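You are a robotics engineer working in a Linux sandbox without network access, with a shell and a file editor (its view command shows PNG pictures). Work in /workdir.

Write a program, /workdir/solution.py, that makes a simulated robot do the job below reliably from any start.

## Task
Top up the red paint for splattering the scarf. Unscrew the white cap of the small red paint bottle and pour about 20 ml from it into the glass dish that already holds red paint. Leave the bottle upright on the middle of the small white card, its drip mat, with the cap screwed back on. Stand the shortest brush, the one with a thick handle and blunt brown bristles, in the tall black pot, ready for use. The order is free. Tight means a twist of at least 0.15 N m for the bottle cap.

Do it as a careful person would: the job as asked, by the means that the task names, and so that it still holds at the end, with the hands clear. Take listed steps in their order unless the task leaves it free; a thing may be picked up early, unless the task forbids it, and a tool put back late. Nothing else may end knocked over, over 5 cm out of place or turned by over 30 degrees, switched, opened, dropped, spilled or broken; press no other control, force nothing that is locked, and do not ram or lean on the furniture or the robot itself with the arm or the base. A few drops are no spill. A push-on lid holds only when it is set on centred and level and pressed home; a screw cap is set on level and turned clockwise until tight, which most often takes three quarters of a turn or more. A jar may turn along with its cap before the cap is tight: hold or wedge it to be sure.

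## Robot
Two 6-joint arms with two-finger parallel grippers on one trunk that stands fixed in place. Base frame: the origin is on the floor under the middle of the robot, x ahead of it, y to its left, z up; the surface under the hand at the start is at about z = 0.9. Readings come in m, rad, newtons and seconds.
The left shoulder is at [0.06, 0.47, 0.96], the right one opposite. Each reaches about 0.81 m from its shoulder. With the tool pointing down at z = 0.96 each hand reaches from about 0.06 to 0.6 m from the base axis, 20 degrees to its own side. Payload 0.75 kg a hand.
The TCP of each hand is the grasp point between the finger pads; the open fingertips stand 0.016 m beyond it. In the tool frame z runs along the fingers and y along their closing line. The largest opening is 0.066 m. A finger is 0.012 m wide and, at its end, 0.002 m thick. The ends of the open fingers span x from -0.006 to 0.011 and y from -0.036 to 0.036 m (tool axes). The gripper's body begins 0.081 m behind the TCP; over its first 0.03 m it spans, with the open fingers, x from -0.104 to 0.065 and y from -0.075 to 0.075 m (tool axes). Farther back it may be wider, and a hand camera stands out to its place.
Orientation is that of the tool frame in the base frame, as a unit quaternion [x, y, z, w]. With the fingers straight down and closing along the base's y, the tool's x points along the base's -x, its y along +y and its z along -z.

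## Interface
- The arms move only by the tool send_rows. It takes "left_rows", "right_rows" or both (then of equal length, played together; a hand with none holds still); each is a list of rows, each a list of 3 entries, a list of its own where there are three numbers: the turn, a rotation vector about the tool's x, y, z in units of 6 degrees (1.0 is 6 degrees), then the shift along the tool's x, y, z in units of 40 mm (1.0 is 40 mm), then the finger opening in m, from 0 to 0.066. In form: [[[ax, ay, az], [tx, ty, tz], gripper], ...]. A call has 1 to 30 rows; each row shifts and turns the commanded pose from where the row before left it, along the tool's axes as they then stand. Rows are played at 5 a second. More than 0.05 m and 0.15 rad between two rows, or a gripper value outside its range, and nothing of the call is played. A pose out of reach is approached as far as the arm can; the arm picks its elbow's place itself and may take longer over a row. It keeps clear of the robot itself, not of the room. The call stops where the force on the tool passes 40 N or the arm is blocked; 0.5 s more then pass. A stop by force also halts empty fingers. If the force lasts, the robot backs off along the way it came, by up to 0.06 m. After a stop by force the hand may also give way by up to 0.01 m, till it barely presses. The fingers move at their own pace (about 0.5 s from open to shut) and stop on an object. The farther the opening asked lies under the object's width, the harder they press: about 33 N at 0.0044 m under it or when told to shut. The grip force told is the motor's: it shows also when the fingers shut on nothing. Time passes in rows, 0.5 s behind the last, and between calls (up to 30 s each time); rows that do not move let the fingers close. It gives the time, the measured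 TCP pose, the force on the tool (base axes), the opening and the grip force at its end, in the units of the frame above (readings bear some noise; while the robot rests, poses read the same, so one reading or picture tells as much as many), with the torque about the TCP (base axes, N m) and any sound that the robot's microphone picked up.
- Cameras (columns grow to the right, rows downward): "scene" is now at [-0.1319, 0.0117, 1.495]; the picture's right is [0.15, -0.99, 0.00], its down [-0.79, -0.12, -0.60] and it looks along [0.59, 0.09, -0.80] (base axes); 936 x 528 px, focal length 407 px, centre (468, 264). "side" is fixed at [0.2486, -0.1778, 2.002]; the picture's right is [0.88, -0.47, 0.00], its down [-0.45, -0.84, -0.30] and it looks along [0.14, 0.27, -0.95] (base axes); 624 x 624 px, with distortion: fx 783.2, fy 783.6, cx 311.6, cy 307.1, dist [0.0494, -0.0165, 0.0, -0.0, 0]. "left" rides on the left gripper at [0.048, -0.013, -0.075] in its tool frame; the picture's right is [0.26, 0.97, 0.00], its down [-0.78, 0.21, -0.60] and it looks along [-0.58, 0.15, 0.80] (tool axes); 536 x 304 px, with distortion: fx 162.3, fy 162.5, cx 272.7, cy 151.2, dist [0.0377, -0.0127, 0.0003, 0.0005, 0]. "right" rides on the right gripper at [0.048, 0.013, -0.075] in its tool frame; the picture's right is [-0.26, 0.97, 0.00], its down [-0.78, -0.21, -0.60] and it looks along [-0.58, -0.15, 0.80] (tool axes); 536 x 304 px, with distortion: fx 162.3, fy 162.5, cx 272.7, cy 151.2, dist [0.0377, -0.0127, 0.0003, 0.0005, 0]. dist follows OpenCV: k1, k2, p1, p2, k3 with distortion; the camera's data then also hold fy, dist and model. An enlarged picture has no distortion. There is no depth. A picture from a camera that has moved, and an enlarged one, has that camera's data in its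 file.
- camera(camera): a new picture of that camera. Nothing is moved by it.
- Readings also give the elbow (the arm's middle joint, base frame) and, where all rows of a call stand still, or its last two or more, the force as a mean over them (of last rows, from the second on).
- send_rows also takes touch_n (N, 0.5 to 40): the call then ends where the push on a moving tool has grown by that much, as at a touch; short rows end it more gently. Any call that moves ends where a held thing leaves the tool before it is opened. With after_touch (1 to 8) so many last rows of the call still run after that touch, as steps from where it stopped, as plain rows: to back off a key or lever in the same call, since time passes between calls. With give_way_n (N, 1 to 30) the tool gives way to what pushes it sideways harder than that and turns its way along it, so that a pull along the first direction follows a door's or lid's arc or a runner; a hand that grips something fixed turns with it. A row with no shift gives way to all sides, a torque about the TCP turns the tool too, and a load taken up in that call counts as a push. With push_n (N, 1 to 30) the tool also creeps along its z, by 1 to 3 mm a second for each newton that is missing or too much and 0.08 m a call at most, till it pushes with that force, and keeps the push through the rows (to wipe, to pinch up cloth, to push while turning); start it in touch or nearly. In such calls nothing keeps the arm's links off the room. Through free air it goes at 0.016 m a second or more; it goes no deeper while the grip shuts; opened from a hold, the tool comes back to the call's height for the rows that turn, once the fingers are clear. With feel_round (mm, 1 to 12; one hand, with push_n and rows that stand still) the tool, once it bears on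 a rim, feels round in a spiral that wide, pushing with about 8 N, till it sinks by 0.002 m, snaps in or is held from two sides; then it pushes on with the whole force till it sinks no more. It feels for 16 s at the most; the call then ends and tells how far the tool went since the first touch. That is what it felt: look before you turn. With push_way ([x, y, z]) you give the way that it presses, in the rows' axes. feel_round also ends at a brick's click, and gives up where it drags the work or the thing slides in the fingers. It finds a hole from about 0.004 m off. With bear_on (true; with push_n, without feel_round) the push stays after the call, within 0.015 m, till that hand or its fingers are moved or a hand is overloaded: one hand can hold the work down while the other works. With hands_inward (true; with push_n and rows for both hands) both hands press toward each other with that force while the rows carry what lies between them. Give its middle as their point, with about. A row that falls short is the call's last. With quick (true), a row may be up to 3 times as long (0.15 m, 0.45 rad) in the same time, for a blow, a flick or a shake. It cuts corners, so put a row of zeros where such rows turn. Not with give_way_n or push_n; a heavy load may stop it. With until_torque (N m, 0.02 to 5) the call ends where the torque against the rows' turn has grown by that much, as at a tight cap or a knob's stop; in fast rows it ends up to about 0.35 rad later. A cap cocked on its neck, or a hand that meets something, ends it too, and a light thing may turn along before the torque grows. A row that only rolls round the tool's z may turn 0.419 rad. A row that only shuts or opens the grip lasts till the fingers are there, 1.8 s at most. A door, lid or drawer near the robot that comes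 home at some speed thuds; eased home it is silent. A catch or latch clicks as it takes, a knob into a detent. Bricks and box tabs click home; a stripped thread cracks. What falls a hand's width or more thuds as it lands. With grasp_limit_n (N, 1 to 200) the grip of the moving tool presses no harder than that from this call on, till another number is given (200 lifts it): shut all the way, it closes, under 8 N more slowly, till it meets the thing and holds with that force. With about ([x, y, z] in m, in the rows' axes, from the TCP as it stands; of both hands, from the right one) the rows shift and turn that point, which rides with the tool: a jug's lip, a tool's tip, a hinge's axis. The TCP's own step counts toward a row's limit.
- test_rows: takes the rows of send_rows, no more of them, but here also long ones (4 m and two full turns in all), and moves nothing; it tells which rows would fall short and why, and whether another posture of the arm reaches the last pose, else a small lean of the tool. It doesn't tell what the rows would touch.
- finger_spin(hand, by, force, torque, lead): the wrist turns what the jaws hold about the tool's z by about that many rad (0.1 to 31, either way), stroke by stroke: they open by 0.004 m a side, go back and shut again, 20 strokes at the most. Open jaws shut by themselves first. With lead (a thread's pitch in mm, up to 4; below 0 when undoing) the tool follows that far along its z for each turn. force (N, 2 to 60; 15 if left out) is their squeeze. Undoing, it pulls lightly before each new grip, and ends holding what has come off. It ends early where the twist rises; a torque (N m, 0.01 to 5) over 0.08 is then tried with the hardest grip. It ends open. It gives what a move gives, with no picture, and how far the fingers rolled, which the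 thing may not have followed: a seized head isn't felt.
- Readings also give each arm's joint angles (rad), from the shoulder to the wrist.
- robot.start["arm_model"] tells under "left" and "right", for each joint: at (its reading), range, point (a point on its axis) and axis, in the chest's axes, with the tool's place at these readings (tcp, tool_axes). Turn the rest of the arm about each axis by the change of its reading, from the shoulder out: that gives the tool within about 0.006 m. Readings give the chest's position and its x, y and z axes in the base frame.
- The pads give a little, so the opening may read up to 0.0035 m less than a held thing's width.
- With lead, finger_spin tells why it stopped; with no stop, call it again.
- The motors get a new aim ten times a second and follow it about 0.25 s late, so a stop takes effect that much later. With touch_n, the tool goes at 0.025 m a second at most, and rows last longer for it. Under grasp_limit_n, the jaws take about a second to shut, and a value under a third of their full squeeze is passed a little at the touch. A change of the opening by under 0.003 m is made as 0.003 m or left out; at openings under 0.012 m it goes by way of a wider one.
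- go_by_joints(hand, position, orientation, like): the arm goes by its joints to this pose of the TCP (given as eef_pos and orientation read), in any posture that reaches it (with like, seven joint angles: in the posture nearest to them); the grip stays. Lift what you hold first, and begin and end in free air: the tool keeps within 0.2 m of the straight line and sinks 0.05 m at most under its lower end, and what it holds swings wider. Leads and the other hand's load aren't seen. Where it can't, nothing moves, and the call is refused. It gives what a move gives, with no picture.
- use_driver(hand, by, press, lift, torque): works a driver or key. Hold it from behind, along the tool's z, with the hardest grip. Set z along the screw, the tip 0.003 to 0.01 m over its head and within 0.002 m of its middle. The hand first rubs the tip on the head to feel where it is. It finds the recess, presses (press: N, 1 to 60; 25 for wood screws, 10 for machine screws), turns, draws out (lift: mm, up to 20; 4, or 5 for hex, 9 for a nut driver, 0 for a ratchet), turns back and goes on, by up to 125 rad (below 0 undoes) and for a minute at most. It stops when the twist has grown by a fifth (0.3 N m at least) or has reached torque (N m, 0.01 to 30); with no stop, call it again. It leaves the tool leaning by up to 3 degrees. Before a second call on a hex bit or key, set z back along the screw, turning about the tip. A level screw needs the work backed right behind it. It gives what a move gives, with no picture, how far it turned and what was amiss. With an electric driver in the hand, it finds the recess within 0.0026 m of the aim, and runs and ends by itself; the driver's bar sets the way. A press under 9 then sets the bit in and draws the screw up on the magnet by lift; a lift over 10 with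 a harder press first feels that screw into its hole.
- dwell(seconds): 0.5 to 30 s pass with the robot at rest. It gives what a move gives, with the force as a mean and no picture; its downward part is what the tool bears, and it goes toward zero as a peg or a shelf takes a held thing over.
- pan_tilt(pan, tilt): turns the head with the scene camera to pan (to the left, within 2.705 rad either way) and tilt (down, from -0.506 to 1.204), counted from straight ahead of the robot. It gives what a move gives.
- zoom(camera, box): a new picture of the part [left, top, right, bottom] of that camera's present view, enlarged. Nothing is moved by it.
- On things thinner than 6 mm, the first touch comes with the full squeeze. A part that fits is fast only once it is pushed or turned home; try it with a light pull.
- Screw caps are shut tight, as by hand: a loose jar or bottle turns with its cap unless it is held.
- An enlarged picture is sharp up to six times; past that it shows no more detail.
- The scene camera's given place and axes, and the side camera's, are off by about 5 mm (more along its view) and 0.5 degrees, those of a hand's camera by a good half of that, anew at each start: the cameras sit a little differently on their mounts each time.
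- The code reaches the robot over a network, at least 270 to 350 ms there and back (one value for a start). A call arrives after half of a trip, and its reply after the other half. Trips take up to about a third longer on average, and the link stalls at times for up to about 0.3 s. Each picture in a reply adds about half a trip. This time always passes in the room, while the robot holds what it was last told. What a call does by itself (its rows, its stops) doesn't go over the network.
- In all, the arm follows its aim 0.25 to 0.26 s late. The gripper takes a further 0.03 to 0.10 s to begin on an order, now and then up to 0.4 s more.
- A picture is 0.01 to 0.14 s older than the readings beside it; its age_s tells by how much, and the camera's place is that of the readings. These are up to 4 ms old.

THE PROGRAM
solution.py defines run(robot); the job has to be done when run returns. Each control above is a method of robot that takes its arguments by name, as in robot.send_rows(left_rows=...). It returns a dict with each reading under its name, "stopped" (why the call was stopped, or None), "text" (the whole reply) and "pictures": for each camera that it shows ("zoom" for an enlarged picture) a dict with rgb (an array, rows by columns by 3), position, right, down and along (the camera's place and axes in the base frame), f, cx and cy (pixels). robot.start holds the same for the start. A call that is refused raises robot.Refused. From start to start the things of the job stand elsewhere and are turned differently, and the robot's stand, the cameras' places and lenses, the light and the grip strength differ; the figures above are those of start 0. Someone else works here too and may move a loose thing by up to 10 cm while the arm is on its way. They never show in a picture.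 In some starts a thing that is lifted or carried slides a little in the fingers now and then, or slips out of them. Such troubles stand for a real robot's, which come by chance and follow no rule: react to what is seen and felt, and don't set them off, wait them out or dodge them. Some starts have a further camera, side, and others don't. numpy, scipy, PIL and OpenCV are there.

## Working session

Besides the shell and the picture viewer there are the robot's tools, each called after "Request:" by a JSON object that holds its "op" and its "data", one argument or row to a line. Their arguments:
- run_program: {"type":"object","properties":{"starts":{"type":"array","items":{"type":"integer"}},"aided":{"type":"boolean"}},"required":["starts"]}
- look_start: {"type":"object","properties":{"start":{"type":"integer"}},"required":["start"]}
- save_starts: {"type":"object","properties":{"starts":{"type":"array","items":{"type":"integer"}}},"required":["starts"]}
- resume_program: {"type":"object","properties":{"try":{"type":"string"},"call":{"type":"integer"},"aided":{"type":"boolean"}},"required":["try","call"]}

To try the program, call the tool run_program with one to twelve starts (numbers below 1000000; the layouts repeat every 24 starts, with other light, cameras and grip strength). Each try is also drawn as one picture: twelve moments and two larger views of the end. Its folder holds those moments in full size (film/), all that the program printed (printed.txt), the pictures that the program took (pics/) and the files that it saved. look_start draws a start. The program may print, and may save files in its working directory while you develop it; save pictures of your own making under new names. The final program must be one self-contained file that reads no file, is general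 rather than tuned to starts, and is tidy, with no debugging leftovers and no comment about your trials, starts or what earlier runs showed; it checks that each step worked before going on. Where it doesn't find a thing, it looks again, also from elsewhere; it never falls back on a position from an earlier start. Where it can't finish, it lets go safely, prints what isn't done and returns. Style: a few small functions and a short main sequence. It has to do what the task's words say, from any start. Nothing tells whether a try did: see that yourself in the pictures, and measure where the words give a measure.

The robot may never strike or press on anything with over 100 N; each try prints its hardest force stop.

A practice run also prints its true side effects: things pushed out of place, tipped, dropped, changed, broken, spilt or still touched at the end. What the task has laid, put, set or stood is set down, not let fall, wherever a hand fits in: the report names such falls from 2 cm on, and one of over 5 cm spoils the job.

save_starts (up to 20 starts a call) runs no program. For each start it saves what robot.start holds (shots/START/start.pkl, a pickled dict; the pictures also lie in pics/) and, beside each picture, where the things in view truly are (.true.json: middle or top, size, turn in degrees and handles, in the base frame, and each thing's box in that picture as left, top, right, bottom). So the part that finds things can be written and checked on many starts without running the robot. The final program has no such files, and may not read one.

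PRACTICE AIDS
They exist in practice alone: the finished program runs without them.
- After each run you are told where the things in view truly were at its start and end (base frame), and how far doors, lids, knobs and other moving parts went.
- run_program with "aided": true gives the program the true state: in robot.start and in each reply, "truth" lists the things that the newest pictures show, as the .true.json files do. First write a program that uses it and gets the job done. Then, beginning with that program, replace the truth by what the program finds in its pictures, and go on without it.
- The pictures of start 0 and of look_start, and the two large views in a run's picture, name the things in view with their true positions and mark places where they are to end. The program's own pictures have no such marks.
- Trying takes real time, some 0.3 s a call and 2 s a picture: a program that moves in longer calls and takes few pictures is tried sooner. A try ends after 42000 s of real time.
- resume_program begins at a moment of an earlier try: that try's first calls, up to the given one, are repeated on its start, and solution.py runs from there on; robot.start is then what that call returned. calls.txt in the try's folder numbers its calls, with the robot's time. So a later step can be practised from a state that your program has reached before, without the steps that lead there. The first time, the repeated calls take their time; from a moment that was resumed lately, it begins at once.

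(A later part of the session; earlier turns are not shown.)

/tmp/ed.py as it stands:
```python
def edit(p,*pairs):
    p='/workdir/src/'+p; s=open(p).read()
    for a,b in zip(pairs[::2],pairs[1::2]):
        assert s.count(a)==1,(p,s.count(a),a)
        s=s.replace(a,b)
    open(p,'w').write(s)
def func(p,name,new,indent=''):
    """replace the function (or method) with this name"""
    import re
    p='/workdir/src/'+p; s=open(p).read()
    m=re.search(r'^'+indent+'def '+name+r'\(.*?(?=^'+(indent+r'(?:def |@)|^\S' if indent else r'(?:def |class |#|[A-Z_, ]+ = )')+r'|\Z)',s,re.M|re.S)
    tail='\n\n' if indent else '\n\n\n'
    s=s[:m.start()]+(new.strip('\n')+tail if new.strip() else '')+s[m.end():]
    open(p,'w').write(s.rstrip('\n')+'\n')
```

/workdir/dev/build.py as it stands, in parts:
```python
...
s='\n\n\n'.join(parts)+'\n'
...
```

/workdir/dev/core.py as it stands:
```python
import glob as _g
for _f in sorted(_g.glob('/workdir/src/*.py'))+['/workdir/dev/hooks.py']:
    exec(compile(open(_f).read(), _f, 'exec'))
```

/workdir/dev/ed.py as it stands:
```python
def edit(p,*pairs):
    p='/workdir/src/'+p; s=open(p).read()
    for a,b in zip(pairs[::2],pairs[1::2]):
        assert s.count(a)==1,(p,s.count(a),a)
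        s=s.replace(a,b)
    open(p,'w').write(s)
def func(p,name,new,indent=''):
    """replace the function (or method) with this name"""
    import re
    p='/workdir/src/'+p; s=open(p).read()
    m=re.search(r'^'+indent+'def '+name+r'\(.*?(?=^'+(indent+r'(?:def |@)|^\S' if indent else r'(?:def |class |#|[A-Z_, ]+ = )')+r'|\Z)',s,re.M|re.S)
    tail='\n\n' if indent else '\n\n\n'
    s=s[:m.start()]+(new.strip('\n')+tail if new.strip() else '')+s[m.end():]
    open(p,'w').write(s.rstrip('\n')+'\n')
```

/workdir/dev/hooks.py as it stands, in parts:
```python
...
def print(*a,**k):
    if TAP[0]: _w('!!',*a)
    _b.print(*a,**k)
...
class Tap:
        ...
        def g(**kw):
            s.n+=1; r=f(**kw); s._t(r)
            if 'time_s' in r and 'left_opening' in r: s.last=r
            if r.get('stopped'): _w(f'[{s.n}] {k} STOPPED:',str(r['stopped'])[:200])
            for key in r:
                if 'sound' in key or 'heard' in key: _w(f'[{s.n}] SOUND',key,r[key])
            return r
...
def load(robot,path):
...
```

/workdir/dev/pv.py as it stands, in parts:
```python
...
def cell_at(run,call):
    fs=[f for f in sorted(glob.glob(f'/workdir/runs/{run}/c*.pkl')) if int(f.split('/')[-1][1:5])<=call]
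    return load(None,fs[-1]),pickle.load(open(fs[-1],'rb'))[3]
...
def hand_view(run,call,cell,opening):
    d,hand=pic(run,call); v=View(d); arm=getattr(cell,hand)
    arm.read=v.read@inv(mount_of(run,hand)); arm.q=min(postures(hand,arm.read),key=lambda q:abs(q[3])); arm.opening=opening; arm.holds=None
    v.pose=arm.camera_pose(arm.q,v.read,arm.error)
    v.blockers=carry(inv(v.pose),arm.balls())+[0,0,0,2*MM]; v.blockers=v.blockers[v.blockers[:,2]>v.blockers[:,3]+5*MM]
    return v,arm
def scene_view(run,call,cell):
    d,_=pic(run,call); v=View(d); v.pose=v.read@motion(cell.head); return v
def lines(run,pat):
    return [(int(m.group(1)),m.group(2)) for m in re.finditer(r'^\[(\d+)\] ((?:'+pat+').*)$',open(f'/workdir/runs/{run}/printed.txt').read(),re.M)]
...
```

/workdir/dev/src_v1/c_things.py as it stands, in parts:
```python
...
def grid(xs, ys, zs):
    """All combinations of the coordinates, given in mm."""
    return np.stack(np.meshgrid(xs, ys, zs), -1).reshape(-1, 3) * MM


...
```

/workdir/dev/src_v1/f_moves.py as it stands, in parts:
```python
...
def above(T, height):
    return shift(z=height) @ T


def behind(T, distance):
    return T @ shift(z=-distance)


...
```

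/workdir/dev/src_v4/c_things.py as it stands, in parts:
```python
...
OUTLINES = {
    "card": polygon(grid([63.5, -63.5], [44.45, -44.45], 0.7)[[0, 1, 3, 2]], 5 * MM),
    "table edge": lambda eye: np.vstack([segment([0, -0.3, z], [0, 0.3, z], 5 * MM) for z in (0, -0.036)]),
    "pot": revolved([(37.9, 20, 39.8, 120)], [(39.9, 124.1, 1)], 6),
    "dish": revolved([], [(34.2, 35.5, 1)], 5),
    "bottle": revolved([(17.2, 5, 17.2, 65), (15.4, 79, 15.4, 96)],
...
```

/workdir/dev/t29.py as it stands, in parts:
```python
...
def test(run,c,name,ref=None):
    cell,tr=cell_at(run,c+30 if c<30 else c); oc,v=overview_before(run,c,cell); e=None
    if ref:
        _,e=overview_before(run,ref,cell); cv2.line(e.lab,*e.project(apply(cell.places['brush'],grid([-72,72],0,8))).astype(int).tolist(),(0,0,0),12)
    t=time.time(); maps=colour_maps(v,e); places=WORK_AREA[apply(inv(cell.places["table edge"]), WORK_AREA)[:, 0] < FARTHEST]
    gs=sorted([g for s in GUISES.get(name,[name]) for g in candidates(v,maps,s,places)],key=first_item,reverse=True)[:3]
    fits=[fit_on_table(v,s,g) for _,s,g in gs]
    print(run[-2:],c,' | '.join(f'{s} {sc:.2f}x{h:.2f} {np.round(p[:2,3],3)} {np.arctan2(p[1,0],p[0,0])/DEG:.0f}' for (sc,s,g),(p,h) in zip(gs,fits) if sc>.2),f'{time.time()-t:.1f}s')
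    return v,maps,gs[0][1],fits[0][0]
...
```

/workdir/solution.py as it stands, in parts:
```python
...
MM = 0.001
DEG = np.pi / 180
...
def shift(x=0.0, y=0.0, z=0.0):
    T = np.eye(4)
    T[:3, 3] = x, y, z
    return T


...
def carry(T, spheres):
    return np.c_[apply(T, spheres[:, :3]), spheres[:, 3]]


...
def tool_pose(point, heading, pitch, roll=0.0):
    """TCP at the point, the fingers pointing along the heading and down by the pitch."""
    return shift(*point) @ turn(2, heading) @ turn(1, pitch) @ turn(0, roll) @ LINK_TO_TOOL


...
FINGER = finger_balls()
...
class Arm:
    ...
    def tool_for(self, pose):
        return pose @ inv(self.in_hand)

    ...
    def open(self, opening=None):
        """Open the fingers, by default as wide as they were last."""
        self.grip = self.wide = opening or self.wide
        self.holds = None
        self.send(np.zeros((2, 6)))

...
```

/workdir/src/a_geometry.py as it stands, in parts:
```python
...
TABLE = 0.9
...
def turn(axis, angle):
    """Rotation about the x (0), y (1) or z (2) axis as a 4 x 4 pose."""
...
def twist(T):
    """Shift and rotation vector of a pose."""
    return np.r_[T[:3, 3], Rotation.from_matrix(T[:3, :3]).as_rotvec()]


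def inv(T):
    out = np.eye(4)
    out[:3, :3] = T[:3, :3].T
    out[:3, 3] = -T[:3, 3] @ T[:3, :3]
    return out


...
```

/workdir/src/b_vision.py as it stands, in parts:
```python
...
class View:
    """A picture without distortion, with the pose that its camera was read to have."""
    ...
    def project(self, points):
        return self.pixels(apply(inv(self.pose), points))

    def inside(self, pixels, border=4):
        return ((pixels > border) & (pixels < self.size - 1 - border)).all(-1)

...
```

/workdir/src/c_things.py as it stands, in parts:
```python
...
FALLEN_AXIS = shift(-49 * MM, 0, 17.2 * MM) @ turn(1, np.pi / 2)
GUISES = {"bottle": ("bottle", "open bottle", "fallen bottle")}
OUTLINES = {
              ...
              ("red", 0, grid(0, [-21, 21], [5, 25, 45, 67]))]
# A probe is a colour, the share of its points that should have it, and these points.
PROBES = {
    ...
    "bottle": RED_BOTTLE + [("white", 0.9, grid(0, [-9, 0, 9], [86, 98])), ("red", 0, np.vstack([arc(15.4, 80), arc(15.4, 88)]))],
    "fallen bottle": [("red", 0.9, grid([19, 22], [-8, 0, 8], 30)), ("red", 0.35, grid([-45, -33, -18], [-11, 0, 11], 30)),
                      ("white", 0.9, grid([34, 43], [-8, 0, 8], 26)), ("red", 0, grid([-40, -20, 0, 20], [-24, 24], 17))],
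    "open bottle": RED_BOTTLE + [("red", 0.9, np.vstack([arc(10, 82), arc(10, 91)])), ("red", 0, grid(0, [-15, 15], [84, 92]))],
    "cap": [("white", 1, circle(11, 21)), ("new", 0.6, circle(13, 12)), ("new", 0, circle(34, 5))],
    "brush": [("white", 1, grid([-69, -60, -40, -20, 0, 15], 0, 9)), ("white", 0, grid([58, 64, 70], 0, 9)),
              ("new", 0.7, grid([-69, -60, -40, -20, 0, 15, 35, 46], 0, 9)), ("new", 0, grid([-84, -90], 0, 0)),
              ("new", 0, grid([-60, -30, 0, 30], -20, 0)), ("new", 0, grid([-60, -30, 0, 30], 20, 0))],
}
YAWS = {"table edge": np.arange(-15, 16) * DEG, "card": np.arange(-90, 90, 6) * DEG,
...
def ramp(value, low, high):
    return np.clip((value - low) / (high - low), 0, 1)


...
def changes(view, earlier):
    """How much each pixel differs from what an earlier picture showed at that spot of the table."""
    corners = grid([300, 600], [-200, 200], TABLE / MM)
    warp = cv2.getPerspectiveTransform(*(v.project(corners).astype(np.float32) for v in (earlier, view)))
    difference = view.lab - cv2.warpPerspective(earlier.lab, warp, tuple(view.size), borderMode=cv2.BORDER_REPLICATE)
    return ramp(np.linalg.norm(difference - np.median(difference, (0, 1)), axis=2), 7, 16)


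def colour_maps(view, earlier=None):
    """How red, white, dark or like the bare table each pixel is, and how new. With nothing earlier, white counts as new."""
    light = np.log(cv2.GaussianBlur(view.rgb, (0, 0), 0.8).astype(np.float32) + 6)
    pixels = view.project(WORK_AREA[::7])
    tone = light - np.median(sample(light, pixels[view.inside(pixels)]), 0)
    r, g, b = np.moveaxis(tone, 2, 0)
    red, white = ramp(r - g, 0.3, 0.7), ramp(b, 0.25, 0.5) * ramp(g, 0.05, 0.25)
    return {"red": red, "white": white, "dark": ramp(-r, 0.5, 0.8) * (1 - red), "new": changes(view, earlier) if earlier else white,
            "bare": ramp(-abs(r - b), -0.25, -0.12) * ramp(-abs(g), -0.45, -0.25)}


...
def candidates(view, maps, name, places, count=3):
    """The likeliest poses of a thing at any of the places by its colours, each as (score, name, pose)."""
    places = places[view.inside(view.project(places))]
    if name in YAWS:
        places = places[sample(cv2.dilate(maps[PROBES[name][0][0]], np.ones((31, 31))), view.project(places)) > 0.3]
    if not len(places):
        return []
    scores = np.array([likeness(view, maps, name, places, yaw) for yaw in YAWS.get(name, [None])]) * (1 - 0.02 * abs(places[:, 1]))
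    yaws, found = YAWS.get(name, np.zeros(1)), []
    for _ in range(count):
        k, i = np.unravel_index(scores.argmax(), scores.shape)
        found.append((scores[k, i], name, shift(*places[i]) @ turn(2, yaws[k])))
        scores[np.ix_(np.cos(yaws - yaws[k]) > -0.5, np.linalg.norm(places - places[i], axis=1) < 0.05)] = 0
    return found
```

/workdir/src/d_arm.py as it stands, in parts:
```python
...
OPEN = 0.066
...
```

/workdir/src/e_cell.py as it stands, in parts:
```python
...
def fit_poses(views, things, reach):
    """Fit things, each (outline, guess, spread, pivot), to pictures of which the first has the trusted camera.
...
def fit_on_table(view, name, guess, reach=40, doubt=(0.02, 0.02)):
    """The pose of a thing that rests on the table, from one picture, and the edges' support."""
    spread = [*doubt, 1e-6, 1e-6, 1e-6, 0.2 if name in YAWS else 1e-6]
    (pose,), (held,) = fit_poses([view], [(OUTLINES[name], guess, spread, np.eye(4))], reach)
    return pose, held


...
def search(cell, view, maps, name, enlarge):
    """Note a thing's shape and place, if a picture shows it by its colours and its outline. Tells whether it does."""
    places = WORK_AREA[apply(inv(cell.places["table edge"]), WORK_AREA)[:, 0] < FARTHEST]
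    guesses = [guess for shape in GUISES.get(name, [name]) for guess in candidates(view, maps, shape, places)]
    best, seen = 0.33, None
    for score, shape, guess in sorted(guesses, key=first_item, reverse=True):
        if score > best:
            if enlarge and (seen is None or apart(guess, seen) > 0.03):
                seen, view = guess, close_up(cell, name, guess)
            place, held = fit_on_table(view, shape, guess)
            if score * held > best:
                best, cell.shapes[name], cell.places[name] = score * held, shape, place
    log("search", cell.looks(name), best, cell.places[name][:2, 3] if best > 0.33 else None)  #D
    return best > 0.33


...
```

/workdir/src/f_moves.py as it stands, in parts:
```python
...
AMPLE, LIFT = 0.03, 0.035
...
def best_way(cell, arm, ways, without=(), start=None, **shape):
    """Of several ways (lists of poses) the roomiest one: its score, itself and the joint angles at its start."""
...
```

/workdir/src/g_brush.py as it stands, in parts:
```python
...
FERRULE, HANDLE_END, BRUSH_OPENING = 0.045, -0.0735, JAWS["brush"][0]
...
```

View /workdir/dev/m.png

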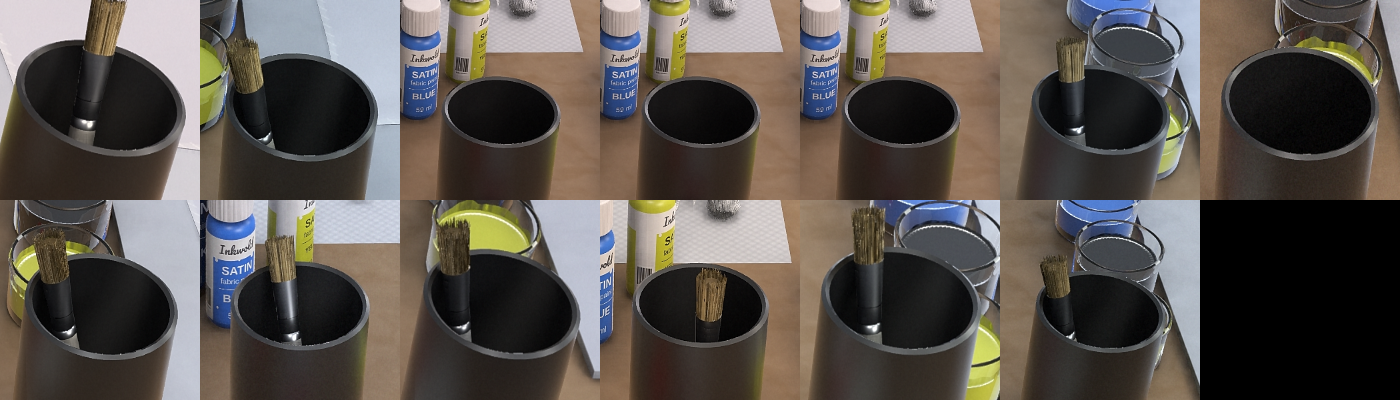

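```bash
cd /workdir/dev && sed -i 's/\[A-Z_, \]+ = /[A-Z][A-Z_, ]* = /' ed.py && sed -n '195,225p' ../src/f_moves.py; echo ------; cat ../src/g_brush.py
```

```text
        put_down(cell, pick(*relay[1:3]), relay[3])
        survey_all(cell)
        direct = best_take(cell, name, uses, cell.places[name])
    return pick(*require(direct, f"take the {name}"))


        T = arm.tool_for(place)
        fingers = carry(T, hand_balls(arm.opening))
        return above(T, max(-2 * MM, TABLE - (fingers[:, 2] - fingers[:, 3]).min()))
    ways = [[above(T, LIFT), T] for T in (tool_at(place @ turn(2, yaw)) for yaw in yaws)]
    way, q = require(best_way(cell, arm, ways, [name, "table"]), f"put the {name} down")
    place = upright(way[1] @ arm.in_hand, place)
    cell.travel(arm, q, [name])
    if look:
        follow_slide(cell, arm)
    arm.line(above(tool_at(place), 0.022), tolerance=3 * MM)
    arm.sink(tool_at(place))
    cell.places[name] = place
    let_go(arm)
------
# ---------------------------------------------------------------- the brush

FERRULE, HANDLE_END, BRUSH_OPENING = 0.045, -0.0735, JAWS["brush"][0]
POT_FLOOR, POT_WALL = 0.007, np.c_[circle(38, 0, 48)[:, :2], np.tile([0.0025, 0.125], (48, 1))]


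    T = tool_pose([along, 0, 0.007], np.pi, slant * DEG, roll) @ shift(-0.004)
    finger = carry(T, FINGER)
    return T @ shift(z=((finger[:, 2] - finger[:, 3]).min() - MM) / np.sin(slant * DEG))


def stands_in_pot(grip):
    """For each lean the lowest pose in the pot's frame at which the hand can let go, and how far the brush then sinks."""
    found = []
    for lean in np.arange(-10, 25, 8) * DEG:
        fits = []
        for offset in np.arange(-24, 25, 4) * MM:
            for drop in np.arange(2, 30, 2) * MM:
                height = POT_FLOOR + drop + (FERRULE - HANDLE_END) * np.cos(lean)
                pose = shift(offset, 0, height) @ turn(1, lean - np.pi / 2) @ shift(-FERRULE, 0, -0.007)
                if gaps(carry(pose, SHAPES["brush"]), POT_WALL).min() < 6 * MM:
                    break
                room = gaps(carry(pose @ grip, hand_balls(BRUSH_OPENING)), POT_WALL).min()
                if room > 4 * MM:
                    fits.append((drop - 0.1 * room - HANDLE_END * (np.cos(lean) - np.cos(27 * DEG)), pose))
                    break
        found += sorted(fits, key=first_item)[:1]
    return found


def plan_stand(cell, arm, grip):
    """The best way to lower the brush into the pot when it is held by this grip."""
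    pot, plans = cell.places["pot"][:3, 3], [NO_WAY]
    for sink, pose in stands_in_pot(grip):
        ends = [shift(*pot) @ turn(2, bearing(arm.hand, pot) + off) @ pose @ grip for off in np.arange(-60, 61, 15) * DEG]
        ways = [[above(T, 0.14), T] for T in ends]
        score, way, q = best_way(cell, arm, ways, ["pot", "brush"], opening=BRUSH_OPENING, loaded=False)
        plans.append((score * np.interp(sink, [0.012, 0.022, 0.04], [1, 0.5, 0.1]), way, q))
    return max(plans, key=first_item)


    T = place @ grip
    return best_way(cell, arm, [[behind(T, 0.07), T, above(T, LIFT)]], ["brush", "table"], opening=BRUSH_OPENING)


def lower_into_pot(cell, arm):
    """Carry the brush over the pot, see that both are as planned, and stand it inside on its handle."""
    for _ in range(3):
        way, q = require(plan_stand(cell, arm, inv(arm.in_hand)), "stand the brush in the pot")
        cell.travel(arm, q, ["brush"])
        in_pot = inv(cell.places["pot"]) @ way[1] @ arm.in_hand
        follow_slide(cell, arm)
        survey(cell, "pot")
        goal = arm.tool_for(cell.places["pot"] @ in_pot)
        if np.linalg.norm((goal - way[1])[:3, 3]) < 0.008 and angle_between(goal[:3, 2], way[1][:3, 2]) < 5 * DEG:
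            arm.line(above(goal, 0.14), tolerance=3 * MM)
            arm.line(above(goal, 0.03), tolerance=2 * MM)
            arm.line(goal, 0.004, 1.5 * MM)
            arm.open()
            arm.line(above(behind(arm.pose, 0.04), 0.04), 0.006, 0.01)
            return
    raise Trouble("the brush could not be brought over the pot")


def brush_in_pot(cell):
    """Whether something bright stands in the pot's dark mouth."""
    cell.park()
    survey(cell, "pot")
    view = close_up(cell, "pot", cell.places["pot"])
    mouth = apply(cell.places["pot"], np.vstack([circle(radius, 125, 90) for radius in range(2, 33)]))
    light = sample(view.lab, view.project(mouth))[:, 0]
    log("in pot", np.percentile(light, [10, 50, 90, 96, 98, 99]))  #D
    return np.percentile(light, 99.3) > np.median(light) + 30


def stand_brush(cell):
    """Stand the brush in the pot, bristles up."""
    if not brush_in_pot(cell):
        survey_all(cell)
        grips = lying_grips("brush", [FERRULE], (55, 66, 78, 90))
        lower_into_pot(cell, take_lying(cell, "brush", grips, lambda arm, grip: plan_stand(cell, arm, grip)))
        if not brush_in_pot(cell):
            raise Trouble("the brush is not in the pot")
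    del cell.places["brush"]
```

```bash
cd /workdir/dev && python - <<'E'
p='../src/f_moves.py'; s=open(p).read(); s=s[:s.index('\n\n        T = arm.tool_for(place)')]; open(p,'w').write(s)
from ed import *
edit('g_brush.py','''    T = tool_pose([along, 0, 0.007], np.pi, slant * DEG, roll) @ shift(-0.004)
    finger = carry(T, FINGER)
    return T @ shift(z=((finger[:, 2] - finger[:, 3]).min() - MM) / np.sin(slant * DEG))


''','','''    T = place @ grip
    return best_way(cell, arm, [[behind(T, 0.07), T, above(T, LIFT)]], ["brush", "table"], opening=BRUSH_OPENING)


''','')
E
cd .. && python dev/build.py final && python -m pyflakes solution.py 2>&1 | head; python -c "import ast;ast.parse(open('solution.py').read())"; sed -n 30,125p src/f_moves.py; cd dev; python t29.py
```

```text
python3.13: No module named pyflakes
            if merit(eases + [AMPLE] * len(eases)) > best[0]:
                score = merit(eases + [clearance(p) for p in [q] + path]) * (1 - 0.03 * abs(q[3]) - 0.01 * abs(q[5]))
                best = max(best, (score, way, q), key=first_item)
    return best


def require(plan, what):
    if plan[0] <= 0:
        raise Trouble(f"there is no room to {what}")
    return plan[1:]


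def look_at(cell, arm, name):
    """Make sure with a hand's camera that a thing is about where it is thought to be, and note its exact place.

    A camera that looks along the table tells the place only sideways.
    """
    doubt = 0.008 if arm.pose[2, 2] < -0.3 else 1e-6, 0.008
    place, held = fit_on_table(cell.snapshot(arm), cell.looks(name), cell.places[name], 30, doubt)
    log("look", name, twist(inv(cell.places[name]) @ place) / MM, held)  #D
    if held < (0.45 if doubt[0] > MM else 0.3) or apart(place, cell.places[name]) > 0.012:
        raise Trouble(f"the {name} is not where it was")
    cell.places[name] = place


def close_on(cell, arm, name, grip, jaws):
    """Steer by the hand's camera to the grip, a pose in the thing's frame, and shut the fingers; if need be less deep."""
    look_at(cell, arm, name)
    for back in (0, 3 * MM):
        arm.line(behind(cell.places[name] @ grip, back), 0.005, MM)
        in_hand = inv(arm.pose) @ cell.places[name]
        arm.shut()
        log("grasp", name, arm.hand, arm.opening, cell.robot.last[arm.hand + "_grip_force"])  #D
        if JAWS[jaws][1] < arm.opening < JAWS[jaws][2]:
            arm.in_hand = shift(y=-(in_hand @ grip)[1, 3]) @ in_hand
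            return
        arm.open()
    raise Trouble(f"the {arm.hand} hand missed the {name}")


def grasp(cell, arm, name, way, q, jaws):
    """Go to the start of the way and grasp the thing at its second pose."""
    grip = inv(cell.places[name]) @ way[1]
    arm.open(JAWS[jaws][0])
    cell.travel(arm, q)
    look_at(cell, arm, name)
    arm.line(behind(cell.places[name] @ grip, 0.035), tolerance=2 * MM)
    close_on(cell, arm, name, grip, jaws)


def follow_slide(cell, arm):
    """See anew where the held thing sits in the hand. It can only have slid along the finger pads."""
    views = [cell.snapshot(arm), cell.zoom(arm.pose[:3, 3], 0.09)]
    arm.check_hold()
    dump(arm, views)  #D
    spread, best = [0.008, 0.0005, 0.008, 0.005, 0.15, 0.005], (0, None)
    for swing in np.array([0, 14, -14, 28, -28]) * DEG:
        guess = turn(1, swing) @ arm.in_hand
        (pose,), (held,) = fit_poses(views, [(OUTLINES[arm.holds], arm.pose @ guess, spread, inv(guess))], 30)
        best = max(best, (held - 0.1 * abs(swing), inv(arm.pose) @ pose), key=first_item)
        if best[0] > 0.7:
            break
    log("held", arm.holds, best[1] is not None and twist(best[1] @ inv(arm.in_hand)) / MM, best[0], truth_in_hand(arm))  #D
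    if best[0] < 0.4:
        raise Trouble(f"the {arm.holds} in the {arm.hand} hand cannot be made out")
    arm.in_hand = best[1]


def pick_up(cell, arm, name, way, q):
    grasp(cell, arm, name, way, q, name)
    arm.holds = cell.looks(name)
    arm.line(above(arm.pose, LIFT), tolerance=0.01)
    follow_slide(cell, arm)


def let_go(arm):
    arm.open()
    arm.line(behind(arm.pose, 0.07), 0.007, 0.01)


def kind(shape):
    return shape.split()[-1]


def over_table(T, opening):
    """The tool's pose set a little lower, as far as the fingers stay off the table."""
    fingers = carry(T, hand_balls(opening))
    return above(T, max(-2 * MM, TABLE - (fingers[:, 2] - fingers[:, 3]).min()))


def plan_put(cell, arm, shape, grip, place):
    """The best way to set down a thing held by this grip. One that stands is turned as suits the arm."""
    opening = JAWS[kind(shape)][0]
    ends = [over_table(place @ turn(2, yaw) @ grip, opening) for yaw in ([0] if shape in LYING else np.arange(0, 360, 15) * DEG)]
    ways = [[above(T, LIFT), T, behind(T, 0.07)] for T in ends]
    return best_way(cell, arm, ways, [kind(shape), "table"], opening=opening, loaded=False)
14 131 brush 0.44x0.42 [ 0.38 -0.06] -142 | brush 0.41x0.71 [ 0.35 -0.09] -120 | brush 0.40x0.90 [ 0.35 -0.09] 63 1.7s
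14 131 brush 0.97x0.44 [ 0.59 -0.09] 7 | brush 0.83x0.69 [ 0.35 -0.09] -120 | brush 0.74x0.91 [ 0.35 -0.09] 63 1.8s
19 180 fallen bottle 0.65x0.91 [ 0.56 -0.12] -30 | bottle 0.48x0.39 [0.49 0.15] 0 | fallen bottle 0.45x0.59 [0.51 0.13] 22 0.4s
12 15 brush 1.00x0.88 [ 0.38 -0.11] 70 | brush 1.00x0.70 [ 0.38 -0.11] -114 | brush 0.74x0.54 [ 0.37 -0.14] -114 1.4s
12 86 brush 1.00x0.91 [ 0.38 -0.11] 70 | brush 0.98x0.68 [ 0.38 -0.11] -113 | brush 0.65x0.91 [ 0.38 -0.11] 70 1.9s
13 15 brush 1.00x0.91 [ 0.32 -0.01] 63 | brush 1.00x0.75 [ 0.32 -0.01] -120 | brush 0.88x0.59 [0.56 0.11] 10 1.1s
13 87 brush 1.00x0.89 [ 0.32 -0.01] 63 | brush 0.97x0.73 [ 0.31 -0.02] -120 | brush 0.77x0.76 [ 0.32 -0.01] -120 1.4s
14 13 brush 1.00x0.93 [ 0.31 -0.19] 61 | brush 1.00x0.70 [ 0.3  -0.19] -123 | brush 0.73x0.66 [ 0.58 -0.13] -7 1.2s
14 87 brush 1.00x0.93 [ 0.31 -0.18] 60 | brush 0.94x0.80 [ 0.31 -0.18] -122 | brush 0.74x0.79 [ 0.31 -0.18] -122 1.7s
15 16 brush 0.99x0.91 [ 0.38 -0.29] 92 | brush 0.99x0.78 [ 0.38 -0.29] -90 | brush 0.85x0.71 [ 0.56 -0.12] -8 1.2s
15 88 brush 0.99x0.90 [ 0.38 -0.29] 92 | brush 0.98x0.76 [ 0.38 -0.29] -92 | brush 0.65x0.75 [ 0.38 -0.29] -91 1.7s
16 15 brush 1.00x0.82 [ 0.32 -0.01] 148 | brush 1.00x0.87 [ 0.32 -0.01] -34 | brush 0.90x0.60 [0.56 0.09] 9 1.2s
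17 13 brush 1.00x0.94 [ 0.28 -0.09] 48 | brush 1.00x0.59 [ 0.27 -0.11] -135 | brush 0.87x0.75 [ 0.54 -0.02] 1 1.0s
17 89 brush 1.00x0.94 [ 0.29 -0.08] 47 | brush 0.78x0.69 [ 0.28 -0.1 ] -135 | brush 0.74x0.94 [ 0.29 -0.08] 47 1.4s
18 11 brush 1.00x0.92 [ 0.31 -0.05] 89 | brush 1.00x0.71 [ 0.31 -0.05] -94 | brush 0.78x0.67 [ 0.56 -0.01] 0 0.9s
18 78 brush 1.00x0.91 [ 0.31 -0.05] 89 | brush 0.98x0.71 [ 0.31 -0.05] -94 | brush 0.62x0.71 [ 0.31 -0.05] -94 1.5s
19 16 brush 0.99x0.85 [ 0.41 -0.27] -55 | brush 0.99x0.80 [ 0.42 -0.27] 127 | brush 0.74x0.83 [ 0.41 -0.26] 127 1.0s
19 88 brush 1.00x0.82 [ 0.41 -0.26] 128 | brush 0.99x0.85 [ 0.41 -0.26] -55 | brush 0.81x0.85 [ 0.41 -0.26] -55 1.4s
20 14 brush 0.99x0.78 [ 0.41 -0.34] 95 | brush 0.99x0.89 [ 0.41 -0.34] -89 | brush 0.74x0.88 [ 0.41 -0.34] -89 1.3s
20 88 brush 0.99x0.86 [ 0.41 -0.35] -89 | brush 0.86x0.80 [ 0.41 -0.35] 94 | brush 0.75x0.86 [ 0.41 -0.35] -89 2.0s
21 15 brush 1.00x0.71 [ 0.34 -0.16] 130 | brush 1.00x0.78 [ 0.33 -0.16] -52 | brush 0.73x0.66 [ 0.32 -0.14] 130 1.0s
21 86 brush 1.00x0.78 [ 0.34 -0.17] -52 | brush 1.00x0.71 [ 0.35 -0.17] 130 | brush 0.81x0.78 [ 0.34 -0.17] -52 1.7s
22 14 brush 1.00x0.73 [ 0.49 -0.2 ] 88 | brush 0.99x0.88 [ 0.48 -0.23] -97 | brush 0.59x0.74 [ 0.6  -0.11] 171 1.2s
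22 88 brush 0.80x0.86 [ 0.49 -0.23] -96 | brush 0.61x0.76 [ 0.49 -0.23] 88 | brush 0.58x0.87 [ 0.49 -0.23] -96 1.8s
23 14 brush 1.00x0.75 [ 0.31 -0.11] 106 | brush 1.00x0.88 [ 0.31 -0.11] -75 | brush 0.74x0.88 [ 0.31 -0.11] -75 1.2s
23 89 brush 1.00x0.68 [ 0.31 -0.12] 106 | brush 1.00x0.87 [ 0.31 -0.12] -76 | brush 0.81x0.88 [ 0.31 -0.12] -76 1.8s
12 14 fallen bottle 0.94x0.80 [ 0.64 -0.11] 172 | fallen bottle 0.69x0.81 [ 0.61 -0.1 ] -14 | bottle 0.67x0.89 [ 0.61 -0.1 ] -0 0.3s
13 14 bottle 0.97x0.91 [0.5  0.11] -0 | fallen bottle 0.95x0.76 [0.55 0.12] -169 | fallen bottle 0.91x0.68 [0.52 0.11] 7 0.4s
13 632 fallen bottle 0.93x0.60 [0.42 0.12] 10 | bottle 0.90x0.97 [0.42 0.12] -0 | fallen bottle 0.76x0.70 [0.45 0.12] -168 0.4s
14 228 bottle 0.75x0.93 [ 0.28 -0.16] -0 | open bottle 0.45x0.52 [0.42 0.01] -0 | fallen bottle 0.34x0.61 [ 0.31 -0.17] -23 0.4s
14 798 bottle 0.92x0.91 [ 0.43 -0.09] -0 | fallen bottle 0.80x0.69 [ 0.47 -0.1 ] -12 | fallen bottle 0.79x0.72 [ 0.46 -0.1 ] 170 0.4s
15 195 bottle 0.75x0.93 [ 0.28 -0.04] -0 | open bottle 0.61x0.56 [0.35 0.05] 0 | fallen bottle 0.49x0.56 [ 0.27 -0.04] -10 0.4s
16 14 fallen bottle 0.94x0.72 [0.55 0.1 ] 7 | bottle 0.93x0.96 [0.5  0.09] 0 | fallen bottle 0.92x0.80 [0.55 0.1 ] -170 0.4s
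17 316 bottle 0.81x0.97 [ 0.28 -0.06] -0 | fallen bottle 0.57x0.68 [ 0.3  -0.06] -9 | open bottle 0.26x0.53 [0.55 0.08] -0 0.4s
18 10 bottle 0.96x0.96 [ 0.5 -0. ] 0 | fallen bottle 0.95x0.87 [ 0.55 -0.  ] 180 | fallen bottle 0.90x0.80 [ 0.51 -0.  ] -3 0.4s
19 15 bottle 0.96x0.94 [ 0.51 -0.06] -0 | fallen bottle 0.93x0.86 [ 0.56 -0.06] 175 | fallen bottle 0.91x0.79 [ 0.56 -0.06] -7 0.4s
```

View /workdir/dev/m.png

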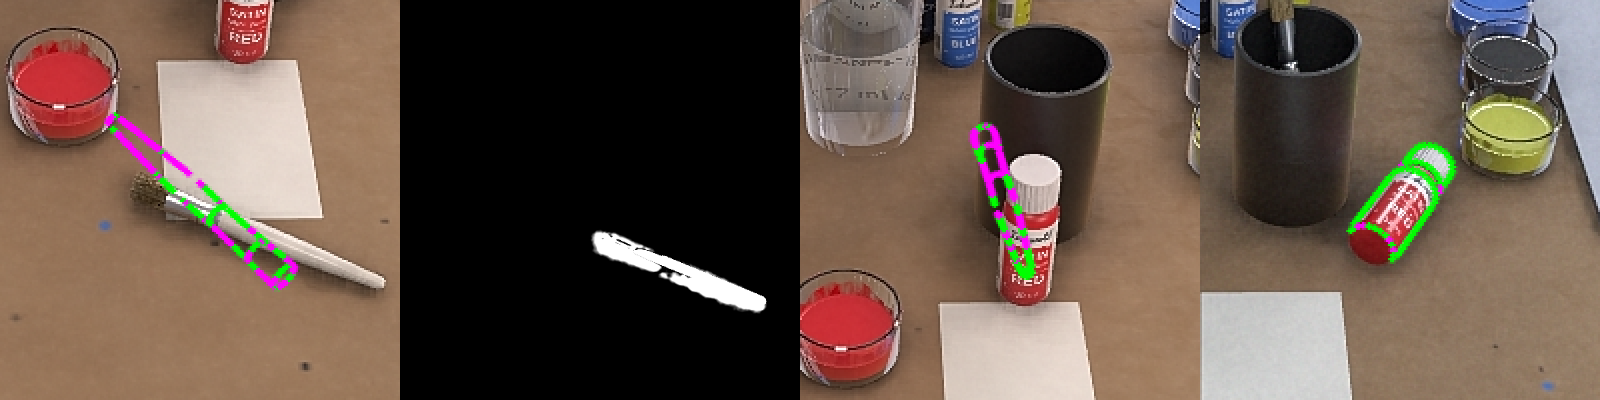

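```bash
cd /workdir/dev && python - <<'E'
from ed import *
edit('c_things.py',
'''    "brush": [("white", 1, grid([-69, -60, -40, -20, 0, 15], 0, 9)), ("white", 0, grid([58, 64, 70], 0, 9)),
              ("new", 0.7, grid([-69, -60, -40, -20, 0, 15, 35, 46], 0, 9)), ("new", 0, grid([-84, -90], 0, 0)),
              ("new", 0, grid([-60, -30, 0, 30], -20, 0)), ("new", 0, grid([-60, -30, 0, 30], 20, 0))],
''','''    "brush": [("white", 0.9, BRUSH_HANDLE), ("new", 0.7, BRUSH_HANDLE), ("red", 0, BRUSH_HANDLE), ("white", 0, grid([60, 70], 0, 9)),
              ("new", 0, grid([-84], 0, 0)), *(("new", 0, grid([-60, -30, 0, 30], side, 0)) for side in (-18, 18))],
''',
'''# A probe is''','''BRUSH_HANDLE = grid([-69, -60, -50, -40, -30, -20, -10, 0, 15, 35, 46], 0, 9)
# A probe is''',
'''GUISES = {"bottle": ("bottle", "open bottle", "fallen bottle")}''','''GUISES = {"bottle": {"bottle": 1, "open bottle": 1, "fallen bottle": 0.72}}''',
'''[("red", 0.9, grid([19, 22], [-8, 0, 8], 30)), ("red", 0.35, grid([-45, -33, -18], [-11, 0, 11], 30)),
                      ("white", 0.9, grid([34, 43], [-8, 0, 8], 26))''','''[("red", 0.5, grid([19, 22], [-8, 0, 8], 30)), ("red", 0.35, grid([-45, -33, -18], [-11, 0, 11], 30)),
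                      ("white", 0.8, grid([34, 43], [-8, 0, 8], 26))''',
'''    return {"red": red, "white": white, "dark": ramp(-r, 0.5, 0.8) * (1 - red), "new": changes(view, earlier) if earlier else white,
            "bare": ramp(-abs(r - b), -0.25, -0.12) * ramp(-abs(g), -0.45, -0.25)}''','''    bare = ramp(-abs(r - b), -0.25, -0.12) * ramp(-abs(g), -0.45, -0.25)
    return {"red": red, "white": white, "bare": bare, "dark": ramp(-r, 0.5, 0.8) * (1 - red),
            "new": changes(view, earlier) * (1 - bare) if earlier else white}''')
edit('e_cell.py','''    guesses = [guess for shape in GUISES.get(name, [name]) for guess in candidates(view, maps, shape, places)]
''','''    guesses = [(score * odds, shape, guess) for shape, odds in GUISES.get(name, {name: 1}).items()
               for score, guess in candidates(view, maps, shape, places)]
''')
edit('c_things.py','found.append((scores[k, i], name, shift','found.append((scores[k, i], shift','each as (score, name, pose)','each with its score')
s=open('t29.py').read()
s=s.replace("sorted([g for s in GUISES.get(name,[name]) for g in candidates(v,maps,s,places)]","sorted([(sc*o,s,g) for s,o in GUISES.get(name,{name:1}).items() for sc,g in candidates(v,maps,s,places)]")
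s=s.replace("    fits=[fit_on_table(v,s,g) for _,s,g in gs]","    z=scene_view(run,c,cell); fits=[fit_on_table(z if z.inside(z.project(g[:3,3]),100) else v,s,g) for _,s,g in gs]")
s=s.replace("{np.round(p[:2,3],3)}","{p[0,3]:.2f},{p[1,3]:.2f}").replace("if sc>.2","if sc>.4")
open('t29.py','w').write(s)
E
python t29.py
```

```text
14 131 brush 0.93x0.90 0.35,-0.09 63 | brush 0.63x0.76 0.35,-0.09 -120 | brush 0.56x0.90 0.35,-0.09 63 2.5s
14 131 brush 0.78x0.46 0.33,-0.13 -122 | brush 0.75x0.91 0.35,-0.09 63 | brush 0.71x0.72 0.56,-0.09 173 2.5s
19 180 fallen bottle 0.65x0.91 0.56,-0.12 -30 | bottle 0.48x0.39 0.49,0.15 0 | fallen bottle 0.44x0.63 0.51,0.14 48 0.5s
12 15 brush 1.00x0.88 0.38,-0.11 70 | brush 1.00x0.47 0.37,-0.13 -113 | brush 0.78x0.42 0.36,-0.16 -116 2.4s
12 86 brush 1.00x0.91 0.38,-0.11 71 | brush 1.00x0.46 0.37,-0.12 -113 | brush 0.63x0.43 0.36,-0.16 -115 3.2s
13 15 brush 1.00x0.88 0.32,-0.00 63 | brush 1.00x0.56 0.32,-0.01 -116 | brush 0.78x0.34 0.29,-0.06 -123 1.9s
13 87 brush 1.00x0.92 0.32,-0.01 63 | brush 1.00x0.53 0.31,-0.03 -119 | brush 0.76x0.36 0.29,-0.06 -121 2.4s
14 13 brush 1.00x0.95 0.31,-0.19 61 | brush 1.00x0.57 0.29,-0.20 -122 | brush 0.77x0.37 0.27,-0.24 -126 2.0s
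14 87 brush 1.00x0.93 0.31,-0.18 61 | brush 1.00x0.60 0.30,-0.19 -122 | brush 0.62x0.38 0.27,-0.23 -126 2.8s
15 16 brush 0.99x0.87 0.38,-0.29 92 | brush 0.99x0.50 0.38,-0.30 -90 | brush 0.76x0.40 0.38,-0.34 -93 1.9s
15 88 brush 0.99x0.90 0.38,-0.29 92 | brush 0.99x0.52 0.38,-0.31 -91 | brush 0.57x0.38 0.38,-0.24 96 2.7s
16 15 brush 1.00x0.52 0.30,0.00 149 | brush 1.00x0.93 0.32,-0.01 -34 | brush 0.75x0.50 0.34,-0.02 -32 1.8s
17 13 brush 1.00x0.89 0.28,-0.09 48 | brush 1.00x0.58 0.27,-0.11 -135 | brush 0.73x0.78 0.54,0.01 -178 1.6s
17 89 brush 1.00x0.88 0.29,-0.08 48 | brush 1.00x0.53 0.28,-0.10 -135 | brush 0.63x0.57 0.27,-0.10 46 2.5s
18 11 brush 1.00x0.90 0.31,-0.05 89 | brush 1.00x0.47 0.31,-0.07 -94 | brush 0.78x0.42 0.30,-0.11 -96 1.9s
18 78 brush 1.00x0.94 0.31,-0.05 89 | brush 1.00x0.49 0.31,-0.07 -94 | brush 0.77x0.39 0.30,-0.11 -96 2.4s
19 16 brush 0.99x0.90 0.41,-0.27 -55 | brush 0.99x0.59 0.41,-0.26 127 | brush 0.78x0.41 0.38,-0.23 129 1.8s
19 88 brush 0.99x0.88 0.41,-0.26 -55 | brush 0.99x0.59 0.41,-0.25 127 | brush 0.78x0.45 0.38,-0.22 130 2.3s
20 14 brush 0.99x0.56 0.41,-0.32 94 | brush 0.99x0.89 0.41,-0.34 -89 | brush 0.77x0.41 0.41,-0.37 -91 2.2s
20 88 brush 0.99x0.88 0.41,-0.35 -89 | brush 0.95x0.52 0.41,-0.32 94 | brush 0.73x0.45 0.41,-0.38 -91 3.2s
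21 15 brush 1.00x0.51 0.33,-0.15 129 | brush 1.00x0.91 0.33,-0.16 -52 | brush 0.77x0.47 0.30,-0.12 132 1.7s
21 86 brush 1.00x0.87 0.34,-0.17 -52 | brush 0.99x0.53 0.34,-0.16 129 | brush 0.78x0.63 0.35,-0.18 -52 2.6s
22 14 brush 1.00x0.52 0.48,-0.23 86 | brush 0.98x0.91 0.48,-0.23 -96 | brush 0.63x0.45 0.48,-0.27 -99 2.0s
22 88 brush 0.99x0.93 0.49,-0.23 -96 | brush 0.88x0.55 0.49,-0.20 87 | brush 0.57x0.51 0.49,-0.26 -99 2.8s
23 14 brush 1.00x0.54 0.31,-0.10 107 | brush 1.00x0.82 0.31,-0.11 -75 | brush 0.78x0.55 0.32,-0.14 -77 1.8s
23 89 brush 1.00x0.91 0.31,-0.12 -76 | brush 0.94x0.60 0.31,-0.12 105 | brush 0.79x0.47 0.32,-0.16 -78 2.5s
12 14 bottle 0.67x0.89 0.61,-0.10 0 | fallen bottle 0.67x0.83 0.64,-0.11 172 | fallen bottle 0.65x0.50 0.60,-0.10 -9 0.4s
13 14 bottle 0.97x0.91 0.50,0.11 -0 | fallen bottle 0.68x0.60 0.53,0.11 7 | fallen bottle 0.68x0.57 0.51,0.11 -172 0.5s
13 632 bottle 0.90x0.92 0.42,0.12 -0 | fallen bottle 0.67x0.54 0.43,0.12 10 | fallen bottle 0.65x0.54 0.43,0.12 -169 0.5s
14 228 bottle 0.75x0.90 0.28,-0.16 -0 | open bottle 0.45x0.52 0.42,0.01 -0 0.4s
14 798 bottle 0.92x0.85 0.43,-0.09 0 | fallen bottle 0.66x0.49 0.44,-0.09 171 | fallen bottle 0.65x0.49 0.44,-0.11 -0 0.5s
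15 195 bottle 0.75x0.89 0.28,-0.04 0 | open bottle 0.61x0.25 0.35,0.05 -0 | fallen bottle 0.41x0.41 0.27,-0.04 -11 0.5s
16 14 bottle 0.93x0.98 0.50,0.09 0 | fallen bottle 0.69x0.57 0.51,0.09 6 | fallen bottle 0.67x0.59 0.51,0.09 -173 0.5s
17 316 bottle 0.81x0.89 0.28,-0.06 -0 | fallen bottle 0.63x0.49 0.30,-0.06 -11 0.5s
18 10 bottle 0.96x0.94 0.50,-0.00 0 | fallen bottle 0.69x0.56 0.52,-0.00 -2 | fallen bottle 0.68x0.44 0.52,-0.00 180 0.5s
19 15 bottle 0.96x0.92 0.51,-0.05 -0 | fallen bottle 0.67x0.54 0.53,-0.06 -6 | fallen bottle 0.67x0.52 0.52,-0.06 174 0.5s
```

```bash
cd /workdir/dev && cat > t24.py <<'E'
from pv import *
for s in range(12,24):
    run=f'032_start{s}'; k=0; out=[]
    for c,t in lines(run,'look bottle'):
        cell,tr=cell_at(run,c)
        try: v,arm=hand_view(run,c,cell,OPEN)
        except Exception as e: continue
        if arm.hand!='left' or abs(arm.pose[2,2])>0.2: continue
        back=0.06 if not (k and c-k<12) else 0.035; k=c
        guess=shift(*(arm.pose@shift(z=back))[:2,3],TABLE)
        r=[fit_on_table(v,'bottle',guess@shift(dx,dy),30,(1e-6,.008)) for dx,dy in((0,0),(.003,.005),(-.003,-.005),(0,.03),(.04,0),(-.02,-.02))]
        print(s,c,' '.join(f'{(p-guess)[1,3]/MM:5.1f}/{h:.2f}' for p,h in r))
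E
python t24.py; cat > t30.py <<'E'
from core import *
import glob
n=0
for f in sorted(glob.glob('/workdir/runs/032*/*.dump')):
    holds,pose,in_hand,vs,tr=pickle.load(open(f,'rb'))
    views=[]
    for d in vs:
        v=View.__new__(View); vars(v).update(d); v.lab=cv2.GaussianBlur(cv2.cvtColor(v.rgb,cv2.COLOR_RGB2LAB).astype(np.float32),(0,0),1.1); views.append(v)
    spread, best = [0.008, 0.0005, 0.008, 0.005, 0.15, 0.005], (0, None)
    for swing in np.array([0, 14, -14, 28, -28]) * DEG:
        guess = turn(1, swing) @ in_hand
        (p,), (held,) = fit_poses(views, [(OUTLINES[holds], pose @ guess, spread, inv(guess))], 30)
        best = max(best, (held - 0.1 * abs(swing), inv(pose) @ p), key=first_item)
        if best[0] > 0.7: break
    run=f.split('/')[-2]; c=int(f.split('/')[-1][1:5]); old=[l for l in open(f'/workdir/runs/{run}/printed.txt') if l.startswith(f'[{c}] held')]
    import re
    o=[float(x) for x in re.findall(r'-?\d+\.?\d*(?:e-?\d+)?',old[0].split(holds)[1])[:7]]
    new=twist(best[1]@inv(in_hand))/MM; n+=1
    if np.abs(new[:3]-o[:3]).max()>1 or abs(best[0]-o[6])>.08 or best[0]<.55: print(run,c,holds,np.round(new),round(best[0],2),'old',np.round(o[:6]),o[6])
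print(n)
E
python t30.py
```

```text
032_start17 433 bottle [ -6.  -0.   7.   0. 182.  -0.] 0.56 old [ -3.  -0.   3.  -0. 132.   1.] 0.5172
032_start17 491 bottle [  -2.   -0.    4.    1. -194.   -1.] 0.47 old [-3. -0. 13.  2. 71. -1.] 0.4845
032_start17 495 bottle [ -1.  -0.  -2.   1. -61.  -1.] 0.59 old [ -4.   1.   8.  -2. -89.   1.] 0.5668
032_start17 556 bottle [  0.   1.   5.  -1. -30.   1.] 0.49 old [  0.   1.   5.  -1. -30.   1.] 0.4923
032_start17 560 bottle [  1.  -0.   0.  -2. -29.   2.] 0.55 old [-12.  -0.   1.   4. -14.  -3.] 0.5476
032_start17 620 bottle [ 1.  0.  2. -2. 23.  1.] 0.49 old [ 1.  0.  2. -2. 23.  1.] 0.4925
032_start17 624 bottle [ 1.  0. -0. -3. -2.  2.] 0.6 old [ 2. -0. -1.  3. 10. -2.] 0.5
032_start22 427 cap [  1.  -2.  -1.   0. -37.   0.] 0.89 old [  2.  -1.  -3.  -1. -27.   0.] 0.7051
032_start23 378 cap [ 4. -0. -2. -1. 24. -0.] 0.51 old [ -2.  -0. -10.   0.  26.  -0.] 0.6129
032_start23 428 cap [ 4. -0. -3.  0. -2. -0.] 0.54 old [  4.  -0.  -9.   0. -50.  -0.] 0.5495
032_start23 438 cap [ 4. -0.  3. -0.  7. -0.] 0.47 old [  4.  -0. -10.   0.  22.  -0.] 0.5
101
```

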